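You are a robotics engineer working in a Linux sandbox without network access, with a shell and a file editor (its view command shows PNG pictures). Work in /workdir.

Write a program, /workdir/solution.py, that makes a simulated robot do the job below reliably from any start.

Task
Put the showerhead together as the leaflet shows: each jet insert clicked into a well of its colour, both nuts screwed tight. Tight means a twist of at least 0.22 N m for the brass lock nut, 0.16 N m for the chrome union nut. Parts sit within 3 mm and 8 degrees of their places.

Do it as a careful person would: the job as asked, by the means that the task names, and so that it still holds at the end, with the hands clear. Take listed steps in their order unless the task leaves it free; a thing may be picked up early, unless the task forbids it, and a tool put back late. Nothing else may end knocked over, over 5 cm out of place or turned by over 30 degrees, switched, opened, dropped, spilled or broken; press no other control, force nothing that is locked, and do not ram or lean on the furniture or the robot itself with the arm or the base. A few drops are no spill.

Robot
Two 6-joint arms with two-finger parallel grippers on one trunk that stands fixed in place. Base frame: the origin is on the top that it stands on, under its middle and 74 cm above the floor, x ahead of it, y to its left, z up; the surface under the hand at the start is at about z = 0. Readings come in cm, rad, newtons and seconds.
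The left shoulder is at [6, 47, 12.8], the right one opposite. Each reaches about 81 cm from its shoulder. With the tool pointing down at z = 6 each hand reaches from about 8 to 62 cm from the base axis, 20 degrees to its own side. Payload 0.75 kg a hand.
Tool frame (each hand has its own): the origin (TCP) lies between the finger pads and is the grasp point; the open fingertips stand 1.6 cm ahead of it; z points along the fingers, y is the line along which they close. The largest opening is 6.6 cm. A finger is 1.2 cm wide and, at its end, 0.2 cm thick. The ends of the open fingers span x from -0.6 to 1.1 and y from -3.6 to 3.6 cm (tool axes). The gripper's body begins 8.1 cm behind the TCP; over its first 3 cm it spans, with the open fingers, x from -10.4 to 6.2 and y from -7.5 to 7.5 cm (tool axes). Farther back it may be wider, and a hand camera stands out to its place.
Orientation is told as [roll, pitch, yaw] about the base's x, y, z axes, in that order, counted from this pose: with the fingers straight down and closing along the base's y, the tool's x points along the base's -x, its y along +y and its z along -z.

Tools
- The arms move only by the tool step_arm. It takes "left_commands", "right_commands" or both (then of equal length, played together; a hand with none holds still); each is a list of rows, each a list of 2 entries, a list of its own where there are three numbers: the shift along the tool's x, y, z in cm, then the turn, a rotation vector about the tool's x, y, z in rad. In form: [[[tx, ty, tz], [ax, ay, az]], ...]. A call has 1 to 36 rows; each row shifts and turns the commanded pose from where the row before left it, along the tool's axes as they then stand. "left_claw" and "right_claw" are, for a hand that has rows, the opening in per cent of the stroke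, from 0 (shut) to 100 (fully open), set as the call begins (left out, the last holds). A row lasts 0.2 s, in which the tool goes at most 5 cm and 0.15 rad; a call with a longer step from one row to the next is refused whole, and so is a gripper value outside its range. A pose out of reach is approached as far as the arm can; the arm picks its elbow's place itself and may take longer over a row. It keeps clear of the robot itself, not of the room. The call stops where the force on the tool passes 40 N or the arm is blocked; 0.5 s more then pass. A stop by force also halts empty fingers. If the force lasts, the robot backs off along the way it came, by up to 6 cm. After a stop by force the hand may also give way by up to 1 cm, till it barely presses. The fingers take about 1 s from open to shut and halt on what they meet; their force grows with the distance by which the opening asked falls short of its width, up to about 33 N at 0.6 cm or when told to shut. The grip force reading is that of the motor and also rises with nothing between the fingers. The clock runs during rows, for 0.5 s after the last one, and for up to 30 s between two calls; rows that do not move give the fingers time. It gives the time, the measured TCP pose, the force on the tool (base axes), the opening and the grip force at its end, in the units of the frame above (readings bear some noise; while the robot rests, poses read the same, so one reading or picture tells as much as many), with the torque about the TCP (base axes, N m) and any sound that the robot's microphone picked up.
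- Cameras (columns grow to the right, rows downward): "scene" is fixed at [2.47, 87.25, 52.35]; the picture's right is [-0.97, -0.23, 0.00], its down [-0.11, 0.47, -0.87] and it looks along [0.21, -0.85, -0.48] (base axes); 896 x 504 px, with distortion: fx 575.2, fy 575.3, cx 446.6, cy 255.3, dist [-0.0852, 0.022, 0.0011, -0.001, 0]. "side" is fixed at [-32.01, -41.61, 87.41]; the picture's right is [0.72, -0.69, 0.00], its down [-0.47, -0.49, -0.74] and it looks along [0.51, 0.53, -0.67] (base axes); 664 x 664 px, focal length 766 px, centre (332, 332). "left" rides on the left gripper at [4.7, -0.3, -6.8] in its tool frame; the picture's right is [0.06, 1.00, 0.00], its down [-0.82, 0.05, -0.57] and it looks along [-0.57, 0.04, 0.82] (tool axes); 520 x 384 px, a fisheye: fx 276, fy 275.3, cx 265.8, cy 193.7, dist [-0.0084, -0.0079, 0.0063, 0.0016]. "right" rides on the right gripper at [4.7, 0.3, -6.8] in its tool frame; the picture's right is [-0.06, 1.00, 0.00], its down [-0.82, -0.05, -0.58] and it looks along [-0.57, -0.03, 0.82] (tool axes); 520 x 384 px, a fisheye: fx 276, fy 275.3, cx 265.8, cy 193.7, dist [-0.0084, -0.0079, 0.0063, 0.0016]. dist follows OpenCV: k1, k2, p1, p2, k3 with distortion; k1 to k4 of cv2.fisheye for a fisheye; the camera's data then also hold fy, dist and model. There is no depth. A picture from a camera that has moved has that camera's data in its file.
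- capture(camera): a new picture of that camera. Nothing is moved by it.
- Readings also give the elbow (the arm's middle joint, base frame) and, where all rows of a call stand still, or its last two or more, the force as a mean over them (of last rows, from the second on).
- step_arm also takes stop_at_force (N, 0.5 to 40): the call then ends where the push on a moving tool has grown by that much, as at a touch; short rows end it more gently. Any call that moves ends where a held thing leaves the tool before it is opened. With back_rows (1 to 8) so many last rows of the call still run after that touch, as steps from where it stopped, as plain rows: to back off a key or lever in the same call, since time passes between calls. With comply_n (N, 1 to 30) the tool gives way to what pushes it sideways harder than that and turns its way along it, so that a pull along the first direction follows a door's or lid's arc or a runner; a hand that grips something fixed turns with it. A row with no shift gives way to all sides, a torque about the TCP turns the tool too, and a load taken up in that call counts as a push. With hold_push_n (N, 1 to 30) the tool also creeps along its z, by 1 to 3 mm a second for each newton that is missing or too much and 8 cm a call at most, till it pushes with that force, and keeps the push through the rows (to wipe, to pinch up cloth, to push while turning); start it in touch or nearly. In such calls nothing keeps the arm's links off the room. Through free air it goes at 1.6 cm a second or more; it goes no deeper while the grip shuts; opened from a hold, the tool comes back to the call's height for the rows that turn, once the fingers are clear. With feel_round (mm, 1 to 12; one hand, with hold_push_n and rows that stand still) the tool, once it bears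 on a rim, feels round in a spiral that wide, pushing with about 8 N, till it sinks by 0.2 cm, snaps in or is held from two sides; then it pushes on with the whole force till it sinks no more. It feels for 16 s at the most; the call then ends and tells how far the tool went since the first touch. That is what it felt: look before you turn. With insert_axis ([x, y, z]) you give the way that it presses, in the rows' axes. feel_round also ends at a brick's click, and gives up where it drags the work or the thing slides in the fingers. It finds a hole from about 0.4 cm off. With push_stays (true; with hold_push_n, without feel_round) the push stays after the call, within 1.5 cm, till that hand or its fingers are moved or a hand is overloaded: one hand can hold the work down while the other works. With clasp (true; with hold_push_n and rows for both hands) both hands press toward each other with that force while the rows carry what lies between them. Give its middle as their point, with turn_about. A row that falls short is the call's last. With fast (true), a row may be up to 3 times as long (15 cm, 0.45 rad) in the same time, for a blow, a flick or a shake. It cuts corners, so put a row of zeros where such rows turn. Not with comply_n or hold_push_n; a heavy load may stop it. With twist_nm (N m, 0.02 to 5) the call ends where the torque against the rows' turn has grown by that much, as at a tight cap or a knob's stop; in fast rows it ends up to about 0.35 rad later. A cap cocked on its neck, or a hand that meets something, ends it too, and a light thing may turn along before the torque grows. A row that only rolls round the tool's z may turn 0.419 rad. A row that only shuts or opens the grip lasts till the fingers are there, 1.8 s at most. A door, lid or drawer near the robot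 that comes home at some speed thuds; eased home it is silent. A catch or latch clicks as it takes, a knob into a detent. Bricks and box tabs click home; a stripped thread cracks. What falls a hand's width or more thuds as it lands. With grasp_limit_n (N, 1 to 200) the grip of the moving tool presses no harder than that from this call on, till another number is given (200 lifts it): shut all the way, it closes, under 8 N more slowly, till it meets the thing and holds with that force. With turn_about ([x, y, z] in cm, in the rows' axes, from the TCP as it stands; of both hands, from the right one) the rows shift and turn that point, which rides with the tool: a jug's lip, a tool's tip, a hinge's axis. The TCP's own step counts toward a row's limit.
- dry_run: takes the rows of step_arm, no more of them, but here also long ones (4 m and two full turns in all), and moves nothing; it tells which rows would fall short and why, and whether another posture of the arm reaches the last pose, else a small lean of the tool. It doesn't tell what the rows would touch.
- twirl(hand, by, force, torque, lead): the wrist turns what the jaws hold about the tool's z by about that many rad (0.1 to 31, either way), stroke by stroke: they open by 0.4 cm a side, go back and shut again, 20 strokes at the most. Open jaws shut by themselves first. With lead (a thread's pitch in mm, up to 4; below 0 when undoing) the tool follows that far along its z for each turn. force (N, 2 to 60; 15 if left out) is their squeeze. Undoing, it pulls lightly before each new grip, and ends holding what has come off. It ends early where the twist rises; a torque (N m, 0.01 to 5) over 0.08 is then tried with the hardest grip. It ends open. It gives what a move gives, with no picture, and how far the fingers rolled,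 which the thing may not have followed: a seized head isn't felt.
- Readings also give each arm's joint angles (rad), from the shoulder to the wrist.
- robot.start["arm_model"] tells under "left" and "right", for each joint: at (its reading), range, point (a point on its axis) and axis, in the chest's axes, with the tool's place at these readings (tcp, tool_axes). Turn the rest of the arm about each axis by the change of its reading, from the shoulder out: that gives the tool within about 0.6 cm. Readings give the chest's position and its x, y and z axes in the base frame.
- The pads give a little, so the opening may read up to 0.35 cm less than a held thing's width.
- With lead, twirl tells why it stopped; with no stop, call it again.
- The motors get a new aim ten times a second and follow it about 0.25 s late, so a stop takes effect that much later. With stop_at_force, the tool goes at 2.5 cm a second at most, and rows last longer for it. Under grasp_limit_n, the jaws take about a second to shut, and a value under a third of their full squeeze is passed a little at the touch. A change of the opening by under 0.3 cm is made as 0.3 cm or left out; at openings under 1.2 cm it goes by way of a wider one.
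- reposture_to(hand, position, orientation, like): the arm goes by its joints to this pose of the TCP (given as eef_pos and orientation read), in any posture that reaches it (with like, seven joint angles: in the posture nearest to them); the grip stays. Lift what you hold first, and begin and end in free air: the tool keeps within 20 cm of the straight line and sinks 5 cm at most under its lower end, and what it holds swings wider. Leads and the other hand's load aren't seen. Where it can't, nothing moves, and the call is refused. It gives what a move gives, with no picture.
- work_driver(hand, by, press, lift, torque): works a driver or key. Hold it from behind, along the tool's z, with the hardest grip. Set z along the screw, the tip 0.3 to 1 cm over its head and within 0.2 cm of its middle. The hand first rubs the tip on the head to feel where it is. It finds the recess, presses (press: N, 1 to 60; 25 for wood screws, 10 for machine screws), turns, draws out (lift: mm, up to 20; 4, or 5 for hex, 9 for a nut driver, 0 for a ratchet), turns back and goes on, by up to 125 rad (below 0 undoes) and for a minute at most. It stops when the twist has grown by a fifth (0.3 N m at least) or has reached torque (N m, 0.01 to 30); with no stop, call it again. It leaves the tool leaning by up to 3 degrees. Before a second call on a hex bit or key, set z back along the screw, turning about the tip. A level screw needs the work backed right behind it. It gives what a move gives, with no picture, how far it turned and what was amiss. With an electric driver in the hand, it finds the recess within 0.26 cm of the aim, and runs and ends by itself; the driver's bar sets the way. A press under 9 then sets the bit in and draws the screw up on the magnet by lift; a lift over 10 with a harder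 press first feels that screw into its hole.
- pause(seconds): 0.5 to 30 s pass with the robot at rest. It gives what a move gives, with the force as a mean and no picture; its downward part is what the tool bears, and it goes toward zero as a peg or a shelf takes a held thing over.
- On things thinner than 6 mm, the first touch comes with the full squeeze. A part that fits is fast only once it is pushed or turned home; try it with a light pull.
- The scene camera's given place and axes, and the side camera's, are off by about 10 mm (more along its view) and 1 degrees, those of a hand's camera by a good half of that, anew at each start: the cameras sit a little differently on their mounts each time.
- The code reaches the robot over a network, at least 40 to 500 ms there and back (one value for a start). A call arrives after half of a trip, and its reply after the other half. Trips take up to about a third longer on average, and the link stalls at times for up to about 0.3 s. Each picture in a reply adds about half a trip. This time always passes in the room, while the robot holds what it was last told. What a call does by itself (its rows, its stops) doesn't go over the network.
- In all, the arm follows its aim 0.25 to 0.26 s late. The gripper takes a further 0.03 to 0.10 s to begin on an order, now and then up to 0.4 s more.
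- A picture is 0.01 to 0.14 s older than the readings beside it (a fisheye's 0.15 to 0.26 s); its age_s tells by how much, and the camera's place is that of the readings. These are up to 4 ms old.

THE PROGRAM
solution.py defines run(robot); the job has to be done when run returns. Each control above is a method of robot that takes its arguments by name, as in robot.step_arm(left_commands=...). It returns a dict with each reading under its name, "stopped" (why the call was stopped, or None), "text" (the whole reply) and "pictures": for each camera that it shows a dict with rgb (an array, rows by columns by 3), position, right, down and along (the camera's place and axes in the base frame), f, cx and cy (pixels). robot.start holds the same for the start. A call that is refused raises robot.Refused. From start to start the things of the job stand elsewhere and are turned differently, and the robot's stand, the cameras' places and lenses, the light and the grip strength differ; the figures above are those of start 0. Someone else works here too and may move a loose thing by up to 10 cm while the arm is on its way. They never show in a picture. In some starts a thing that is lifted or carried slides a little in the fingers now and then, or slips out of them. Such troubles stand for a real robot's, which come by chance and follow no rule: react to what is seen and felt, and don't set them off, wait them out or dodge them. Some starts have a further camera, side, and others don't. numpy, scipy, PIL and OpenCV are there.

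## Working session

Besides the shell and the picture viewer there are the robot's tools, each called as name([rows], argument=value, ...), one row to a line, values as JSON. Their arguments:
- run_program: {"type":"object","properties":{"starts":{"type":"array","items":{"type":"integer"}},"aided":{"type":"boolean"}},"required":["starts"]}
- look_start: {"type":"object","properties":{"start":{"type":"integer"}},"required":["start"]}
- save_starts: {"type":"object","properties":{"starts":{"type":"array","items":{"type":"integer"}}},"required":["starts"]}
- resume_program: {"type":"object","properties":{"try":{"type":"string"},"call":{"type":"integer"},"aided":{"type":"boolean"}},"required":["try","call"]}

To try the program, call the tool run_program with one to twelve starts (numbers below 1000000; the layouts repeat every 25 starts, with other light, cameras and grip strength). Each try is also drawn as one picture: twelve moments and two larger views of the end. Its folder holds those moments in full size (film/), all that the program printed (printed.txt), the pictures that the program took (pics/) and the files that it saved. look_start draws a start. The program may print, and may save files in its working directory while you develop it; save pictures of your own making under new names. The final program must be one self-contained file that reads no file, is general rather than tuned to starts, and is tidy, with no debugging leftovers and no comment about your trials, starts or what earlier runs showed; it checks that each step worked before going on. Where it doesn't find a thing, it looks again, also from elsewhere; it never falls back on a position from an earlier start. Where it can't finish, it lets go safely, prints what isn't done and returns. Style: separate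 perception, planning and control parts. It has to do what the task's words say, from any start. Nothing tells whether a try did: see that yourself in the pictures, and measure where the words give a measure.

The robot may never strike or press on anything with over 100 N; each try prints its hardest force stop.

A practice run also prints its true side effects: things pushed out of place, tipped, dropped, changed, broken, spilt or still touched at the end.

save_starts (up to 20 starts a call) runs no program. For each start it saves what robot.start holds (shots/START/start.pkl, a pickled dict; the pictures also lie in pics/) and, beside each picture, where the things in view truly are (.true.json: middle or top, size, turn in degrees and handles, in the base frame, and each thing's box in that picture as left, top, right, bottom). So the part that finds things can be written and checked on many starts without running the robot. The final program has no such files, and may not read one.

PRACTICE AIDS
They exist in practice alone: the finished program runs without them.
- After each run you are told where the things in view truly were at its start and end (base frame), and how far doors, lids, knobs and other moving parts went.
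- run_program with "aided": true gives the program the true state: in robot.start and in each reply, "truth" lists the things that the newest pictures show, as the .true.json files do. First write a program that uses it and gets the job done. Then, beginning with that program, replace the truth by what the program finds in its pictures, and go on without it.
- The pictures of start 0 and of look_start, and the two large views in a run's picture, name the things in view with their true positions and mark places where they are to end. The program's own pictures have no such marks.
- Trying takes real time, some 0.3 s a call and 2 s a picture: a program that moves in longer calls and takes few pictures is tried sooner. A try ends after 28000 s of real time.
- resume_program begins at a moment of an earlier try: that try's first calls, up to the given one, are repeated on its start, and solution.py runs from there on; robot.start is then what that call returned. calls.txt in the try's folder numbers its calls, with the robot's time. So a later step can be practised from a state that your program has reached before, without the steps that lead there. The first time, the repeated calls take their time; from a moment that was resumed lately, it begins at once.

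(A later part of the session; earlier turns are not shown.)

```bash
cd /workdir; cat src/20_pictures.py src/30_kit.py
```

```text
# =============================================================================
# Perception: pictures, and fitting outlines to them
# =============================================================================

# Mixes of red, green and blue that are higher on a paint than on what lies around it.
CONTRAST = {"green": (-0.5, 1.0, -0.5), "orange": (0.7, -0.1, -0.6), "red": (0.8, -0.6, -0.2),
            "brass": (0.55, 0.25, -0.8), "blue": (-0.8, 0.0, 0.8), "dark": (-0.2, -0.2, -0.2),
            "white": (0.3, 0.2, 0.1), "metal": (0.0, 0.0, 0.0)}
# Hue range in degrees and least saturation.
COLOURS = {"green": (95, 170, 0.27), "orange": (14, 33, 0.47), "red": (-20, 14, 0.42),
           "brass": (27, 75, 0.45), "blue": (190, 235, 0.2)}

Outline = namedtuple("Outline", "points tangents outwards contrasts")
Fit = namedtuple("Fit", "pose information matched share")


class View:
    """A picture from a hand's fisheye camera, with where that camera truly was."""

    def __init__(self, picture, model, joints, opening):
        self.focal = np.array([picture["f"], picture["fy"]])
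        self.centre = np.array([picture["cx"], picture["cy"]])
        self.distortion = np.r_[np.asarray(picture["dist"], float)[::-1], 1.0]
        axes = squared_up(np.array([picture["right"], picture["down"], picture["along"]]).T)
        read_tool = frame(picture["position"], axes) @ inverse(model.given_seat)
        self.model = model
        self.readings = model.joints_at(read_tool, joints)
        self.opening = opening
        self.rgb = cv2.GaussianBlur(np.asarray(picture["rgb"], np.float32), (0, 0), 0.7)
        self.size = np.array(self.rgb.shape[1::-1])
        hsv = cv2.cvtColor(cv2.GaussianBlur(self.rgb, (0, 0), 0.6) / 255, cv2.COLOR_RGB2HSV)
        self.hue, self.saturation, self.value = (hsv[..., 0] + 60) % 360 - 60, hsv[..., 1], hsv[..., 2]
        self.relocate()

    def relocate(self):
        """Takes up the arm's latest calibration, and marks the pixels that show neither fingers nor dark corners."""
        self.tool = self.model.tool(self.readings)
        self.pose = self.tool @ self.model.seat()
        self.eye = self.pose[:3, 3]
        self.clear = np.zeros(self.value.shape, np.uint8)
        cv2.circle(self.clear, tuple(int(c) for c in self.centre), int(1.02 * self.focal[0]), 1, -1)
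        for finger in finger_corners(self.opening):
            for piece in zip(finger, finger[1:]):
                hull = cv2.convexHull(np.rint(self.project(apply(self.tool, np.vstack(piece)))).astype(np.int32))
                cv2.fillConvexPoly(self.clear, hull, 0)
        self.clear = cv2.erode(self.clear, np.ones((7, 7)), borderValue=0)

    def project(self, points):
        local = (np.asarray(points, float) - self.eye) @ self.pose[:3, :3]
        off_axis = np.hypot(local[..., 0], local[..., 1]) + 1e-12
        angle = np.minimum(np.arctan2(off_axis, local[..., 2]), 1.5)
        scale = angle * np.polyval(self.distortion, angle ** 2) / off_axis
        return local[..., :2] * scale[..., None] * self.focal + self.centre

    def rays(self, pixels):
        flat = (np.asarray(pixels, float) - self.centre) / self.focal
        bent = angle = np.linalg.norm(flat, axis=-1) + 1e-12
        for _ in range(3):
            angle = bent / np.polyval(self.distortion, angle ** 2)
        local = np.concatenate([flat * (np.sin(angle) / bent)[..., None], np.cos(angle)[..., None]], -1)
        return local @ self.pose[:3, :3].T

    def on_level(self, pixels, height):
        """Where the rays through these pixels meet a level plane."""
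        rays = self.rays(pixels)
        return self.eye + rays * ((height - self.eye[2]) / np.minimum(rays[..., 2], -0.02))[..., None]

    @staticmethod
    def sample(image, pixels):
        """The image at pixels given as a table of rows by columns by 2."""
        return cv2.remap(image, np.asarray(pixels, np.float32), None, cv2.INTER_LINEAR)

    def shows(self, points):
        """Which points are in the picture and not behind a finger."""
        index = np.clip(np.rint(self.project(points)).astype(int), 0, self.size - 1)
        local = apply(inverse(self.tool), points)
        between_fingers = (np.abs(local[..., 1]) < self.opening / 2 + 0.03) & (np.abs(local[..., 2]) < 2.5)
        return (self.clear[index[..., 1], index[..., 0]] > 0) | (between_fingers & (np.abs(local[..., 0]) < 3))

    def mask(self, colour):
        low, high, saturation = COLOURS[colour]
        return (self.hue > low) & (self.hue < high) & (self.saturation > saturation) & (self.value > 0.08)

    def normals(self, outline):
        """An outline's pixels, and its outward normals in the picture."""
        pixels = self.project(outline.points)
        along = unit(self.project(outline.points + 0.01 * outline.tangents) - pixels)
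        normals = np.c_[along[:, 1], -along[:, 0]]
        side = ((self.project(outline.points + 0.01 * outline.outwards) - pixels) * normals).sum(1)
        return pixels, normals * np.where(side < 0, -1.0, 1.0)[:, None]

    def snap(self, pixels, normals, contrasts, reach):
        """For each pixel, the offset along its normal to the best edge within reach, and that edge's strength.

        An edge is a fall of the given colour mix; with a mix of zero, any change of colour.
        """
        steps = np.arange(-reach - 1.0, reach + 1.01, 0.5)
        profile = self.sample(self.rgb, pixels[:, None] + steps[None, :, None] * normals[:, None])
        fall = profile[:, :-2] - profile[:, 2:]
        strength = np.where(contrasts.any(1)[:, None], np.einsum("nsc,nc->ns", fall, contrasts),
                            0.35 * np.linalg.norm(fall, axis=2))
        nearness = 1.0 - 0.5 * (steps[2:-2] / (reach + 0.5)) ** 2
        peaks = (strength[:, 1:-1] >= strength[:, :-2]) & (strength[:, 1:-1] > strength[:, 2:])
        best = (strength[:, 1:-1] * nearness * peaks).argmax(1)
        rows = np.arange(len(pixels))
        before, peak, after = (strength[rows, best + k] for k in range(3))
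        offsets = steps[best + 2] + 0.25 * (before - after) / np.minimum(before - 2 * peak + after, -1e-6)
        return np.where(peaks[rows, best], offsets, 0.0), np.where(peaks[rows, best], peak, 0.0)


def circle(count):
    angles = (np.arange(count) + 0.5) * 2 * np.pi / count
    return np.c_[np.cos(angles), np.sin(angles), np.zeros(count)]


def finger_corners(opening):
    """The corners of each cut through each finger, in the tool's frame."""
    cuts = np.array([[[x, opening / 2 + y, z] for x in (back, front) for y in (inner, outer)]
                     for z, back, front, inner, outer in FINGER])
    return cuts, cuts * [1, -1, 1]


def seen_part(view, pose, outline):
    """An outline given in a thing's own frame, placed at its pose and cut down to what the view shows."""
    points = apply(pose, outline.points)
    seen = view.shows(points)
    return Outline(points[seen], outline.tangents[seen] @ pose[:3, :3].T, outline.outwards[seen] @ pose[:3, :3].T,
                   outline.contrasts[seen])


def edge_equations(view, outline, origin, reach):
    """Offsets from an outline to the picture's edges, their strengths, and their slopes by a nudge about origin."""
    if len(outline.points) == 0:
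        return np.zeros((0, 8))
    pixels, normals = view.normals(outline)
    slopes = np.array([((view.project(outline.points + 1e-3 * axis) - pixels) * normals).sum(1) / 1e-3
                       for axis in np.eye(3)]).T
    return np.c_[np.transpose(view.snap(pixels, normals, outline.contrasts, reach)),
                 slopes, cross(outline.points - origin, slopes)]


def align(views, outline_at, pose, reaches, doubts=None):
    """Moves a thing's pose until its outline lies on the edges in the views.

    outline_at(view, pose) gives the outline. doubts(pose) gives what speaks against a pose
    beforehand, as numbers in units of their spread. reaches are the search widths in pixels.
    """
    damping = np.diag([0.3] * 3 + [10.0] * 3)
    for reach in reaches:
        table = np.vstack([edge_equations(view, outline_at(view, pose), pose[:3, 3], reach) for view in views])
        offsets, strengths, slopes = table[:, 0], table[:, 1], table[:, 2:]
        known, pull = damping, np.zeros(6)
        if doubts is not None:
            doubt = doubts(pose)
            change = np.array([(doubts(nudged(pose, 1e-4 * step)) - doubt) / 1e-4 for step in np.eye(6)]).T
            known, pull = damping + change.T @ change, -change.T @ doubt
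        step, spread = np.zeros(6), max(0.5, reach / 3)
        for _ in range(4):
            weights = np.clip((strengths - 1.5) / 4.0, 0, 1) / (spread ** 2 + (offsets - slopes @ step) ** 2) / 3
            information = slopes.T @ (weights[:, None] * slopes) + known
            step = np.linalg.solve(information, slopes.T @ (weights * offsets) + pull)
        pose = nudged(pose, step)
    matched = int(((strengths > 2.5) & (np.abs(offsets - slopes @ step) < 1.0)).sum())
    return Fit(pose, information, matched, matched / max(len(offsets), 1))
# =============================================================================
# Perception: the board with the face plate, and the arms' calibration on it
# =============================================================================

class Kit:
    """The work board and the face plate in its holder."""

    def __init__(self, place, colours):
        self.place = np.array(place, float)
        self.colours = list(colours)

    @property
    def pose(self):
        return frame(self.place[:3], rotation(UP * self.place[3]))

    @staticmethod
    def well_layout(height):
        return np.array([WELL_CIRCLE * heading(k * np.pi / 3) + height * UP for k in range(6)])

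    def wells(self, height=WELL_FLOOR):
        return apply(self.pose, self.well_layout(height))

    def stem(self, height=STEM_TOP):
        return apply(self.pose, height * UP)

    def peg(self):
        return apply(self.pose, (*PEG, PEG_TOP))

    def pillars(self):
        return np.c_[apply(self.pose, KIT_PILLARS[:, :3] * [1, 1, 0])[:, :2], KIT_PILLARS[:, 2:] + [0.0, self.place[2]]]

    def off_board(self, points):
        """How far points lie outside the board's outline; below zero inside it."""
        return (np.abs(apply(inverse(self.pose), points)[..., :2] - BOARD_MIDDLE) - BOARD_HALF).max(-1)

    def ground(self, points, margin=0.0):
        """The height of the board or the table under these points, with the board taken wider by a margin."""
        return self.place[2] + np.where(self.off_board(points) < margin, BOARD_TOP, 0.0)

    def wells_outline(self, view, pose):
        eye, ring, lines = apply(inverse(pose), view.eye), circle(28), []
        for well, colour in zip(self.well_layout(0.0), self.colours):
            far_side = ring @ (well - eye * [1, 1, 0]) > -WELL_RADIUS
            heights = np.where(far_side, WELL_TOP, WELL_FLOOR + 0.2)
            lines.append((well + WELL_RADIUS * ring + heights[:, None] * UP, ring, colour))
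            lines.append((well + 1.03 * ring + WELL_FLOOR * UP, ring, "dark"))
        lines.append((0.53 * ring + STEM_TOP * UP, ring, "dark"))
        return seen_part(view, pose, level_outline(lines))

    def whole_outline(self, view, pose):
        half, lines = BOARD_HALF - BOARD_MARGIN, []
        for outward in ([1, 0], [-1, 0], [0, 1], [0, -1]):
            spots = BOARD_MIDDLE + half * outward + np.linspace(-0.97, 0.97, 50)[:, None] * np.abs(outward[::-1]) * half
            lines.append((np.c_[spots, np.full(50, BOARD_TOP)], np.tile([*outward, 0.0], (50, 1)), "blue"))
        return Outline(*map(np.vstack, zip(self.wells_outline(view, pose), seen_part(view, pose, level_outline(lines)))))

    def sight(self, view, guess):
        """The kit's pose as a view shows it, or None."""
        fit = align([view], self.wells_outline, guess, (4, 5, 3), lambda pose: difference(pose, guess)[3:] / 0.03)
        if fit.matched < 100:
            return None
        fit = align([view], self.whole_outline, fit.pose, (10, 6, 3, 2))
        return fit if fit.share > 0.55 else None


def level_outline(lines):
    """An outline from level lines, each given as points, outward directions and the paint inside."""
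    outwards = np.vstack([line[1] for line in lines])
    return Outline(np.vstack([line[0] for line in lines]), cross(UP, outwards), outwards,
                   np.vstack([np.tile(CONTRAST[line[2]], (len(line[0]), 1)) for line in lines]))


def fingers_outline(view, tool):
    """The edges of the open fingers that stand out against what lies behind them."""
    lines = []
    for cuts, side in zip(finger_corners(view.opening), (1, -1)):
        for start, end, count, outward in ((cuts[1, 3], cuts[0, 3], 20, (1, 0.3 * side, 0.5)),
                                           (cuts[0, 2], cuts[0, 0], 8, (0, -side, 0.2)),
                                           (cuts[0, 0], cuts[2, 0], 20, (-0.3, -side, 0))):
            lines.append([np.linspace(start, end, count + 4)[2:-2]]
                         + [np.tile(row, (count, 1)) for row in (end - start, outward, CONTRAST["dark"])])
    points, tangents, outwards, contrasts = map(np.vstack, zip(*lines))
    return Outline(apply(tool, points), tangents @ tool[:3, :3].T, outwards @ tool[:3, :3].T, contrasts)


def sight_fingers(view):
    """The tool's pose as its own camera shows it, or None."""
    outline = fingers_outline(view, view.tool)
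    shifts = np.stack(np.meshgrid(*[np.arange(-1.5, 1.51, 0.15)] * 3), -1).reshape(-1, 1, 3)
    pixels, normals = view.project(outline.points + shifts), view.normals(outline)[1]
    brightness = np.log(view.value + 0.03)
    rises = view.sample(brightness, pixels + 4 * normals) - view.sample(brightness, pixels - 4 * normals)
    guess = shifted(view.tool, shifts[np.clip(rises, -0.6, 0.6).mean(1).argmax(), 0])
    fit = align([view], fingers_outline, guess, (5, 4, 3, 2), lambda pose: difference(pose, guess)[3:] / 0.01)
    return fit if fit.share > 0.6 else None


def find_wells(view):
    """Six wells in a ring, as (middle, bearing of the first, {index: (pixel, colour)}); or None."""
    pitch, span = 0.2, np.arange(-36.0, 36.0, 0.2)
    origin = view.on_level([view.centre[0], 0.5 * view.centre[1]], WELL_TOP - 0.2)
    grid = origin + np.stack([*np.meshgrid(span, span), np.zeros((len(span), len(span)))], -1)
    pixels = view.project(grid)
    radius = np.hypot(*np.meshgrid(np.arange(-11, 12), np.arange(-11, 12))) * pitch
    ring, rest = (radius > 1.1) & (radius < 1.65), (radius < 0.8) | ((radius > 2.0) & (radius < 2.3))
    kernel = (ring / ring.sum() - rest / rest.sum()).astype(np.float32)
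    spots = []
    for colour in ("green", "orange"):
        low, high, _ = COLOURS[colour]
        paint = (view.hue > low) & (view.hue < high + 8) & (view.saturation > (0.2 if colour == "green" else 0.36))
        answer = cv2.filter2D(view.sample((paint * view.clear).astype(np.float32), pixels), -1, kernel)
        for row, column in np.argwhere((answer > 0.25) & (answer == cv2.dilate(answer, np.ones((15, 15))))):
            spots.append((complex(*grid[row, column, :2]), pixels[row, column], colour, answer[row, column]))
    spots = sorted(spots, key=lambda spot: -spot[3])[:24]
    places, sixth = np.array([spot[0] for spot in spots]), np.exp(1j * np.pi / 3 * np.arange(6))
    best, best_score = None, 0.0
    for one, other in itertools.permutations(places, 2):
        if abs(abs(other - one) - WELL_CIRCLE) > 0.8:
            continue
        middle = one + (other - one) * sixth[1]
        misses = np.abs(middle + (one - middle) * sixth[:, None] - places)
        found = {k: spots[miss.argmin()] for k, miss in enumerate(misses) if miss.min() < 1.0}
        score = sum(spot[3] for spot in found.values())
        if len(found) >= 5 and score > best_score:
            best_score = score
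            best = (np.array([middle.real, middle.imag]), float(np.angle(one - middle)),
                    {k: spot[1:3] for k, spot in found.items()})
    return best


def pose_from_wells(view, guess, wells):
    """The kit's pose that fits the wells' pixels, near a guess."""
    points = Kit.well_layout(WELL_TOP - 0.2)[list(wells)]
    pixels = np.array([pixel for pixel, _ in wells.values()])

    def misses(step):
        return np.r_[(view.project(apply(nudged(guess, step), points)) - pixels).ravel(), step / ([3.0] * 3 + [0.05] * 3)]

    return nudged(guess, least_squares(misses, np.zeros(6), loss="soft_l1", x_scale=[1, 1, 1, 0.05, 0.05, 0.05]).x)


def renumbered(wells, by):
    return {(index - by) % 6: well for index, well in wells.items()}


def find_kit(view):
    """The kit from a picture that shows all six wells, turned so that its board covers what is blue; or None."""
    ring = find_wells(view)
    if ring is None or len(ring[2]) < 6:
        return None
    middle, yaw, wells = ring
    blue = view.mask("blue").astype(np.float32)
    ground = np.stack(np.meshgrid(np.arange(-36.0, 36.5), np.arange(-36.0, 36.5), [BOARD_TOP]), -1)[:, :, 0]
    board = (np.abs(ground[..., :2] - BOARD_MIDDLE) < BOARD_HALF).all(-1)
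    choices = []
    for k in range(6):
        turned = renumbered(wells, k)
        kit = Kit([*middle, 0.0, yaw + k * np.pi / 3], [turned[i][1] for i in range(6)])
        fit = kit.sight(view, pose_from_wells(view, kit.pose, turned))
        if fit is not None:
            points = apply(fit.pose, ground)
            seen = view.shows(points) & (np.linalg.norm(ground, axis=-1) > 9.0)
            choices.append((np.mean((view.sample(blue, view.project(points)) > 0.5)[seen] == board[seen]), k, kit))
    agreement, _, kit = max(choices, default=(0.0, 0, None))
    return kit if agreement > 0.7 else None


class Sighting:
    """A fitted pose as it lay before the camera, and how sure each of its six numbers is."""

    def __init__(self, view, fit, floor):
        self.model, self.readings, self.camera, self.pose = view.model, view.readings, view.pose, fit.pose
        self.whiten = np.linalg.inv(np.linalg.cholesky(np.linalg.inv(fit.information) + np.diag(floor) ** 2))

    def misses(self, in_camera):
        return self.whiten @ difference(self.camera @ in_camera, self.pose)


class Calibration:
    """Finds the arms' errors and the kit's place from what the hand cameras show of the kit and the fingers."""

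    def __init__(self):
        self.kit = None
        self.of_kit, self.of_fingers = [], []

    def add_fingers(self, view):
        fit = sight_fingers(view)
        if fit is not None:
            self.of_fingers.append(Sighting(view, fit, [0.03] * 3 + [0.02] * 3))
            self.solve()
            view.relocate()
        return fit is not None

    def add_kit(self, view):
        self.kit = self.kit or find_kit(view)
        if self.kit is None:
            return False
        guess, ring = self.kit.pose, find_wells(view)
        if ring is not None:
            guess = pose_from_wells(view, guess, renumbered(ring[2], round((self.kit.place[3] - ring[1]) / (np.pi / 3))))
        fit = self.kit.sight(view, guess)
        if fit is not None:
            self.of_kit.append(Sighting(view, fit, [0.025] * 3 + [0.0015] * 3))
            self.solve()
            view.relocate()
        return fit is not None

    def solve(self):
        models = list(dict.fromkeys(sighting.model for sighting in self.of_kit + self.of_fingers))
        kit, count = self.kit or Kit(np.zeros(4), []), len(ArmModel.SPREAD)

        def misses(values):
            kit.place = values[:4].copy()
            for k, model in enumerate(models):
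                model.errors = values[4 + k * count:][:count].copy()
            return np.concatenate([s.misses(inverse(s.model.camera(s.readings)) @ kit.pose) for s in self.of_kit]
                                  + [s.misses(inverse(s.model.seat())) for s in self.of_fingers]
                                  + [values[4:], [values[2] / 0.1], (values[:4] - start[:4]) / 100])

        start = np.concatenate([kit.place] + [model.errors for model in models])
        values = least_squares(misses, start, loss="soft_l1", f_scale=3.0, x_scale="jac", max_nfev=12).x
        self.misses = misses(values)[:6 * len(self.of_kit + self.of_fingers)]
```

```bash
cd /workdir; cat src/40_shapes.py src/45_parts.py
```

```text
# =============================================================================
# Perception: the parts' shapes
# =============================================================================

class Shape:
    """A turned part. Its frame has the origin in the middle of its foot and z along its axis.

    The profile runs from the top down round the outside, as (radius, height, paint of the next stretch).
    The tilts, in degrees, are those at which the part may come to rest: standing, leaning, lying or upside down.
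    """

    def __init__(self, name, colour, tilts, profile):
        self.name, self.colour, self.tilts = name, colour, tilts
        self.corners = np.array([corner[:2] for corner in profile], float)
        self.paints = np.array([corner[2] for corner in profile[:-1]] + [""])
        self.contrasts = np.array([CONTRAST[paint] for paint in self.paints[:-1]] + [(0.0, 0.0, 0.0)])
        self.radius, self.height = self.corners.max(0)
        self.foot_radius = self.corners[self.corners[:, 1] == 0, 0].max()
        self.surface = np.vstack([radius * circle(int(8 + 5 * radius)) + height * UP for radius, height in self.corners])

    def cast(self, eye, rays):
        """Which stretch of the profile each ray meets first (-1 for none), and how far from the eye."""
        (r0, z0), (dr, dz) = self.corners[:-1].T, np.diff(self.corners, axis=0).T
        dz = np.where(np.abs(dz) < 1e-3, 1e-3, dz)
        rise = rays[:, 2:] + 1e-9
        slope = rays[:, :2, None] / rise[:, None]
        start, change = eye[:2, None] + slope * (z0 - eye[2]), slope * dz
        a = (change ** 2).sum(1) - dr ** 2 + 1e-12
        b = (start * change).sum(1) - r0 * dr
        root = b ** 2 - a * ((start ** 2).sum(1) - r0 ** 2)
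        shares = (-b + np.array([-1, 1])[:, None, None] * np.sqrt(np.maximum(root, 0))) / a
        distances = (z0 + shares * dz - eye[2]) / rise
        distances = np.where((root >= 0) & (shares >= 0) & (shares <= 1) & (distances > 0), distances, np.inf).min(0)
        nearest = distances.min(1)
        return np.where(np.isfinite(nearest), distances.argmin(1), -1), nearest

    def lines(self, eye):
        """Points and tangents on the rims and on the flanks' contours; and which lie on a sharp rim."""
        points, tangents, sharp = [], [], []
        stretches = np.diff(self.corners, axis=0)
        for k, (radius, height) in enumerate(self.corners):
            if radius > 0:
                ring = circle(int(np.clip(32 * radius, 12, 90)))
                points.append(radius * ring + height * UP)
                tangents.append(cross(UP, ring))
                bend = unit(stretches[k - 1]) @ unit(stretches[k % len(stretches)])
                sharp.append(np.full(len(ring), bend < 0.5))
        for (radius, height), (dr, dz) in zip(self.corners, stretches):
            cosine = (radius + dr / min(dz, -1e-6) * (eye[2] - height)) / (np.hypot(*eye[:2]) + 1e-9)
            if dz < -0.25 and abs(cosine) < 0.97:
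                count = int(-5 * dz) + 1
                for side in (1, -1):
                    outward = heading(bearing(eye) + side * np.arccos(cosine))
                    shares = (np.arange(count)[:, None] + 0.5) / count
                    points.append((radius + shares * dr) * outward + (height + shares * dz) * UP)
                    tangents.append(np.tile(dr * outward + dz * UP, (count, 1)))
                    sharp.append(np.zeros(count, bool))
        return np.vstack(points), unit(np.vstack(tangents)), np.concatenate(sharp)

    def outline(self, view, pose):
        """The edges that a view shows of the part at this pose."""
        eye = apply(inverse(pose), view.eye)
        points, tangents, sharp = self.lines(eye)
        distances = np.linalg.norm(points - eye, axis=1)
        outwards = unit(cross(points - eye, tangents))
        (inside, near), (outside, far), (before, _), (beyond, _) = (
            self.cast(eye, unit(points - eye + pixels / view.focal[0] * distances[:, None] * outwards))
            for pixels in (-0.05, 0.05, -1.2, 1.2))
        contrasts = self.contrasts[before] - self.contrasts[beyond]
        on_top = np.abs(np.minimum(near, far) - distances) < 0.2
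        steps = np.abs(np.minimum(near, 1e3) - np.minimum(far, 1e3)) > 0.4
        painted = (self.contrasts[inside] != self.contrasts[outside]).any(1)
        keep = on_top & (steps | painted | (sharp & (inside != outside) & (before >= 0) & (beyond >= 0)))
        return seen_part(view, pose, Outline(points[keep], tangents[keep], outwards[keep], contrasts[keep]))

    def lowest(self, pose):
        """The height of the part's lowest point."""
        upright = pose[2, 2]
        return pose[2, 3] + (self.corners @ [-np.sqrt(max(1 - upright ** 2, 0.0) + 1e-6), upright]).min()

    def pillars(self, pose):
        """Pillars (x, y, radius, top) that together enclose the part."""
        radii, heights = np.maximum(self.corners[:-1], self.corners[1:]).T
        middles = apply(pose, heights[:, None] * UP)
        return np.c_[middles[:, :2], radii, middles[:, 2] + radii * np.hypot(*pose[:2, 2])]

    def middle(self, pose):
        return apply(pose, self.height / 2 * UP)


def insert_shape(colour):
    return Shape(colour + " jet insert", colour, (0, 30, 90, 180), [
        (0, 1.9, "dark"), (0.28, 1.9, colour), (0.46, 1.9, "dark"), (0.79, 1.9, colour), (1.13, 1.9, colour),
        (1.2, 1.83, colour), (1.2, 0.12, colour), (1.08, 0, colour), (0, 0)])


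INSERTS = {colour: insert_shape(colour) for colour in ("green", "orange")}
DISC = Shape("spreader disc", "white", (0, 7), [
    (0.95, 0.2, "metal"), (0.95, 1.8, "white"), (1.69, 1.8, "white"), (1.69, 0.41, "white"), (5.98, 0.41, "white"),
    (5.98, 0, "white"), (1.1, 0, "metal"), (0.95, 0.2)])
SHELL = Shape("back shell", "metal", (0, 5), [
    (0.95, 3.55, "metal"), (0.95, 4.7, "metal"), (2.02, 4.7, "metal"), (2.02, 3.55, "metal"), (6.7, 2.3, "metal"),
    (6.95, 1.9, "metal"), (6.95, 0, "metal"), (6.7, 0, "metal"), (6.6, 2.1, "metal"), (0.95, 3.55)])
WASHER = Shape("rubber washer", "dark", (0, 15), [
    (0.92, 0.3, "dark"), (0.92, 0.53, "dark"), (1.58, 0.53, "dark"), (1.66, 0.45, "dark"), (1.66, 0.08, "dark"),
    (1.58, 0, "dark"), (1.0, 0, "dark"), (0.92, 0.3)])
LOCK_NUT = Shape("brass lock nut", "brass", (0, 20, 105, 180), [
    (0, 2.06, "dark"), (0.48, 2.06, "brass"), (1.29, 2.06, "brass"), (1.29, 2.6, "brass"), (1.47, 2.6, "brass"),
    (1.47, 1.38, "brass"), (1.86, 1.38, "brass"), (1.86, 0, "brass"), (0.85, 0, "dark"), (0, 0)])
STRAINER = Shape("red strainer", "red", (0, 35, 115), [
    (0, 1.38, "metal"), (0.47, 1.38, "metal"), (0.65, 1.2, "metal"), (0.65, 0.19, "red"), (1.15, 0.19, "red"),
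    (1.15, 0, "red"), (0, 0)])
SWIVEL = Shape("brass swivel", "brass", (0, 20, 98), [
    (0, 4.4, "dark"), (0.5, 4.4, "brass"), (0.68, 4.4, "brass"), (0.79, 4.29, "brass"), (0.79, 2.0, "brass"),
    (1.04, 2.0, "brass"), (1.17, 1.55, "brass"), (1.11, 0, "brass"), (0.81, 0, "dark"), (0, 0)])
UNION_NUT = Shape("chrome union nut", "metal", (0, 20, 90, 180), [
    (0, 3.2, "dark"), (0.88, 3.2, "metal"), (1.87, 3.2, "metal"), (1.88, 0, "metal"), (1.55, 0, "dark"), (0, 0)])
# In the leaflet's order.
PARTS_LIST = [*INSERTS.values()] * 3 + [DISC, SHELL, WASHER, LOCK_NUT, STRAINER, SWIVEL, UNION_NUT]
# =============================================================================
# Perception: finding the loose parts
# =============================================================================

Part = namedtuple("Part", "shape pose level score distance", defaults=(0.0, 1.0, 0.0))


def tilt_of(pose):
    return angle_between(pose[:3, 2], UP)


def likeness(view, shape, pose):
    """How well the picture's colours agree with the part at this pose, and how much of it is in view; 0 to 1 each."""
    middle, local = shape.middle(pose), inverse(pose)
    span = np.linspace(-1, 1, 36) * (np.hypot(shape.radius, shape.height / 2) + 0.3)
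    points = middle + np.stack(np.meshgrid(span, span), -1) @ turn_onto(UP, middle - view.eye)[:, :2].T
    eye = apply(local, view.eye)
    paints = shape.paints[shape.cast(eye, unit(apply(local, points) - eye).reshape(-1, 3))[0]].reshape(36, 36)
    seen = view.shows(points) & (cv2.dilate((paints != "").astype(np.uint8), np.ones((5, 5))) > 0)
    in_view = np.mean(seen[paints != ""])
    body, dark, rest = seen & (paints == shape.colour), seen & (paints == "dark"), seen & (paints != "dark")
    if body.sum() < 15 or rest.sum() < 15:
        return 0.0, in_view
    pixels = view.project(points)
    hue, saturation, value = (view.sample(image, pixels) for image in (view.hue, view.saturation, view.value))
    if shape.colour not in COLOURS:
        darkness = np.median(value[dark]) / np.median(value[rest]) if dark.sum() > 5 else float("dark" in shape.paints)
        vivid = np.mean((saturation[body] > 0.55) & (value[body] > 0.25) & (hue[body] < 170))
        return float(np.clip(2.2 - 2.5 * darkness, 0, 1) * np.clip(1.5 - 2 * vivid, 0, 1)), in_view
    low, high, least = COLOURS[shape.colour]
    contrast = view.sample(view.rgb, pixels) @ CONTRAST[shape.colour]
    strong = np.maximum((contrast / max(np.percentile(contrast[body], 75), 10.0) - 0.45) / 0.3,
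                        (saturation / max(np.percentile(saturation[body], 75), 1.2 * least) - 0.6) / 0.25)
    painted = np.clip(strong, 0, 1) * (hue > low - 4) * (hue < high + 4) * (saturation > 0.7 * least)
    blur = np.linalg.norm(middle - view.eye) / view.focal[0] / (span[1] - span[0])
    misses = cv2.GaussianBlur((paints == shape.colour).astype(float), (0, 0), blur) - painted
    misses = cv2.GaussianBlur(misses * seen, (0, 0), 1.0)
    return float(np.clip(1.1 - 1.5 * (misses ** 2).sum() / body.sum(), 0, 1.1) / 1.1), in_view


def slide(view, shape, pose, span):
    """Slides the part's outline over the picture, level and by up to span; gives the best edge match and its pose."""
    outline = shape.outline(view, pose)
    if len(outline.points) < 12:
        return 0.0, pose
    outline = Outline(*(column[::len(column) // 120 + 1] for column in outline))
    pixels, normals = view.normals(outline)
    middle = shape.middle(pose)
    steps = np.linspace(-span, span, 15)
    shifts = np.stack(np.meshgrid(steps, steps, [0.0]), -1).reshape(-1, 3)
    moved = pixels + (view.project(middle + shifts) - view.project(middle))[:, None]
    width = max(1.0, 0.6 * (steps[1] - steps[0]) * view.focal[0] / np.linalg.norm(middle - view.eye))
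    fall = view.sample(view.rgb, moved - width * normals) - view.sample(view.rgb, moved + width * normals)
    strength = np.where(outline.contrasts.any(1), np.einsum("snc,nc->sn", fall, outline.contrasts),
                        0.35 * np.sqrt(np.einsum("snc,snc->sn", fall, fall)))
    scores = np.tanh(strength / 12).mean(1)
    return scores.max(), shifted(pose, shifts[scores.argmax()])


def fit_resting(view, shape, pose, level, reaches=(5, 3, 3, 2)):
    """Fits a part that rests on a level; one that stands or lies flat keeps to that."""
    tilt = min(shape.tilts, key=lambda tilt: abs(tilt - tilt_of(pose)))
    leans = 0 < tilt < 60

    def doubts(pose):
        keeps = pose[:2, 2] / 0.01 if tilt in (0, 180) else [np.radians(tilt_of(pose) - tilt) / (0.3 if leans else 0.04)]
        return np.r_[(shape.lowest(pose) - level) / 0.15, keeps]

    fit = align([view], shape.outline, pose, reaches, doubts)
    agreement, in_view = likeness(view, shape, fit.pose)
    score = np.sqrt(fit.share) * agreement if shape.colour in COLOURS else fit.share * agreement
    score *= min(1.0, fit.matched / 40) * min(1.0, in_view / (0.75 if shape.radius < 3 else 0.45))
    return Part(shape, fit.pose, level, score * (1.0 if tilt == 0 else 0.95), float(np.linalg.norm(shape.middle(fit.pose) - view.eye)))


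def refit(view, part):
    """A known part, fitted anew near where it was."""
    pose = slide(view, part.shape, part.pose, 0.8)[1]
    return fit_resting(view, part.shape, pose, part.level)


def resting_poses(view, shape, pixel, level, tilt):
    """Poses at which a part with this tilt would show at the pixel."""
    count = 1 if tilt % 180 == 0 else 6 if tilt < 60 else 12
    for yaw in np.arange(count) * 2 * np.pi / count:
        pose = frame(axes=rotation(UP * yaw) @ rotation([0.0, np.radians(tilt), 0.0]))
        middle = shape.middle(pose)
        yield shifted(pose, view.on_level(pixel, level + middle[2] - shape.lowest(pose)) - middle)


def identify(view, shapes, pixel, levels):
    """The part that best explains what the picture shows at a pixel; or None."""
    fits = []
    for standing in (True, False):
        for shape in shapes:
            span = 0.7 if shape.colour in COLOURS else 0.9 + 0.25 * shape.radius
            guesses = [(*slide(view, shape, pose, span), level)
                       for tilt in (shape.tilts[:1] if standing else shape.tilts[1:])
                       for level in levels(shape) for pose in resting_poses(view, shape, pixel, level, tilt)]
            guesses.sort(key=lambda guess: -guess[0])
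            fits += [fit_resting(view, shape, pose, level) for match, pose, level in guesses[:4] if match > 0.3]
        if any(fit.score > 0.8 for fit in fits):
            break
    return max(fits, key=lambda fit: fit.score, default=None)


class Chart:
    """What a view shows of the work area, seen from straight above."""

    PITCH = 0.25

    def __init__(self, view, kit):
        local = np.stack(np.meshgrid(*(np.arange(*span, self.PITCH) for span in WORK_AREA), [BOARD_TOP]), -1)[:, :, 0]
        self.view, self.kit, self.points = view, kit, apply(kit.pose, local)
        self.pixels = view.project(self.points)
        sights = self.points - view.eye
        self.seen = view.shows(self.points) & (np.linalg.norm(sights, axis=-1) < 40) & (unit(sights)[..., 2] < -0.55)
        self.off_board = kit.off_board(self.points)

    def hide(self, pillars):
        """Leaves out what is taken up by these pillars or lies behind them."""
        hidden = np.zeros(self.view.value.shape, np.float32)
        for x, y, radius, top in pillars:
            heights = np.array([0.0, top / 2, top]).clip(0.0, self.view.eye[2] - 1.0)
            rings = [x, y, 0.0] + (radius + 0.25) * circle(16) + heights[:, None, None] * UP
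            cv2.fillConvexPoly(hidden, cv2.convexHull(np.rint(self.view.project(rings.reshape(-1, 3))).astype(np.int32)), 1)
        self.seen &= self.view.sample(hidden, self.pixels) < 0.5

    def shows(self, point):
        """Whether the spot behind this point, as the camera sees it, is in the chart and not left out."""
        behind = self.view.on_level(self.view.project(point), self.points[0, 0, 2])
        column, row = np.rint((apply(inverse(self.kit.pose), behind)[:2] - WORK_AREA[:, 0]) / self.PITCH).astype(int)
        return 0 <= row < self.seen.shape[0] and 0 <= column < self.seen.shape[1] and self.seen[row, column]

    def painted(self, colours):
        mask = np.any([self.view.mask(colour) for colour in colours], axis=0)
        return self.seen & (self.view.sample(mask.astype(np.float32), self.pixels) > 0.5)

    def strange(self):
        """Where the picture looks unlike the board or the table that would be there, shadows apart."""
        shades = np.log(self.view.sample(self.view.rgb, self.pixels) + 12)
        strange = np.zeros(self.seen.shape, bool)
        for ground, usual in ((self.off_board < -0.6, self.painted(["blue"])), (self.off_board > 0.8, self.seen)):
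            usual = ground & usual
            change = shades - (np.median(shades[usual], axis=0) if usual.sum() > 100 else 0.0)
            light = change.mean(-1)
            strange |= ground & ((np.ptp(change, axis=-1) > 0.3) | (light < -0.6) | (light > 0.3))
        coloured = self.painted(["green", "orange", "red", "brass"]).astype(np.uint8)
        return strange & self.seen & (cv2.dilate(coloured, np.ones((7, 7))) == 0)

    def blobs(self, mask, radius, least):
        """Pixels at the middles of patches of about this radius that stand alone, the clearest first."""
        reach = int((1.3 * radius + 2.0) / self.PITCH)
        distance = self.PITCH * np.hypot(*np.meshgrid(*[np.arange(-reach, reach + 1)] * 2))
        inside = np.clip(1.3 - distance / radius, 0, 1)
        around = np.abs(distance - (reach - 1.5) * self.PITCH) < 0.4
        answer = cv2.filter2D(mask.astype(np.float32), -1, (inside / inside.sum() - around / around.sum()).astype(np.float32))
        peaks = (answer > least) & (answer == cv2.dilate(answer, np.ones((9, 9))))
        return self.pixels[peaks][np.argsort(-answer[peaks])][:8]


class World:
    """What is known of the table: the kit, the loose parts, the mounted ones, and how often each spot was seen."""

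    FOUND = 0.55

    def __init__(self, shoulders):
        self.fixed = np.array([*ROBOT_PILLARS, *((x, y, *size) for x, y, _ in shoulders for size in ARM_BASE)])
        self.kit, self.loose, self.mounted, self.looks = None, [], [], 0

    def pillars(self, parts=None):
        """Pillars (x, y, radius, top) round the robot, the kit with what is mounted on it, and the loose parts."""
        parts = self.mounted + (self.loose if parts is None else parts)
        return np.vstack([self.fixed] + ([] if self.kit is None else [self.kit.pillars()])
                         + [part.shape.pillars(part.pose) for part in parts])

    def found(self, shape):
        return sorted((part for part in self.loose if part.shape is shape and part.score > self.FOUND),
                      key=lambda part: -part.score)

    def left_to_mount(self, shape):
        return PARTS_LIST.count(shape) - sum(part.shape is shape for part in self.mounted)

    def missing(self):
        return [shape for shape in PARTS_LIST if len(self.found(shape)) < self.left_to_mount(shape)]

    def forget(self, part):
        self.loose = [other for other in self.loose if other is not part]

    def levels(self, view, pixel, shape):
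        """The heights of what a part that shows at this pixel may rest on."""
        levels = {float(self.kit.ground(view.on_level(pixel, 1.5), margin)) for margin in (-1.5, 1.5)}
        if shape is WASHER and flat_distance(view.on_level(pixel, PEG_TOP), self.kit.peg()) < 3.0:
            levels.add(self.kit.place[2] + PEG_TOP)
        return levels

    def recognise(self, view, shapes, pixel):
        shapes = [shape for shape in shapes if self.left_to_mount(shape)]
        return identify(view, shapes, pixel, lambda shape: self.levels(view, pixel, shape))

    def inspect(self, view, part):
        """The part as a near view shows it; None, and it is forgotten, where it is not there."""
        pixel = view.project(part.shape.middle(part.pose))
        again = refit(view, part)
        if again.score < 0.8 or tilt_of(again.pose) > 3.0:
            again = max(filter(None, [again, self.recognise(view, [part.shape], pixel)]), key=lambda fit: fit.score)
        self.forget(part)
        if again.score < 0.45:
            return None
        self.loose.append(again._replace(score=max(again.score, self.FOUND + 0.01)))
        return self.loose[-1]

    def note(self, part):
        """Takes up a sighting in place of worse ones of the same spot; tells whether it was taken up."""
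        middle = part.shape.middle(part.pose)
        rivals = [other for other in self.loose
                  if flat_distance(other.shape.middle(other.pose), middle) < 0.7 * (other.shape.radius + part.shape.radius)]
        if part.score < self.FOUND or any(worth(other) > worth(part) for other in rivals):
            return False
        for other in rivals:
            self.forget(other)
        self.loose.append(part)
        return True

    def update(self, view):
        """Checks the known parts against a view, and takes up what else it shows."""
        chart = Chart(view, self.kit)
        self.looks = self.looks + chart.seen
        chart.hide(self.pillars([]))
        for part in list(self.loose):
            if not chart.shows(part.shape.middle(part.pose)):
                continue
            again = refit(view, part)
            if again.score < 0.3 and likeness(view, part.shape, part.pose)[1] > 0.9:
                self.forget(part)
                self.loose += [part._replace(score=part.score / 2)] * bool(part.score > self.FOUND)
            self.note(again)
            if again.score > min(0.8, part.score - 0.1):
                chart.hide(part.shape.pillars(again.pose))
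        for shapes, colours, radius, least in SEARCHES:
            for pixel in chart.blobs(chart.painted(colours) if colours else chart.strange(), radius, least):
                part = self.recognise(view, shapes, pixel) if chart.shows(view.on_level(pixel, 1.0)) else None
                if part is not None and part.score > self.FOUND:
                    self.note(part)
                    chart.hide(part.shape.pillars(part.pose))


def worth(part):
    """A sighting counts the more, the better it fits and the nearer it was made."""
    return part.score - part.distance / 100


# What to look for: shapes, the colours of their patches (none: unlike the ground), and the patches' radius and fill.
SEARCHES = (([DISC, SHELL], (), 6.0, 0.3), ([INSERTS["green"]], ("green",), 1.3, 0.3),
            ([INSERTS["orange"], LOCK_NUT, SWIVEL], ("orange", "brass"), 1.5, 0.3), ([STRAINER], ("red",), 1.2, 0.15),
            ([WASHER, UNION_NUT], (), 1.6, 0.2))
```

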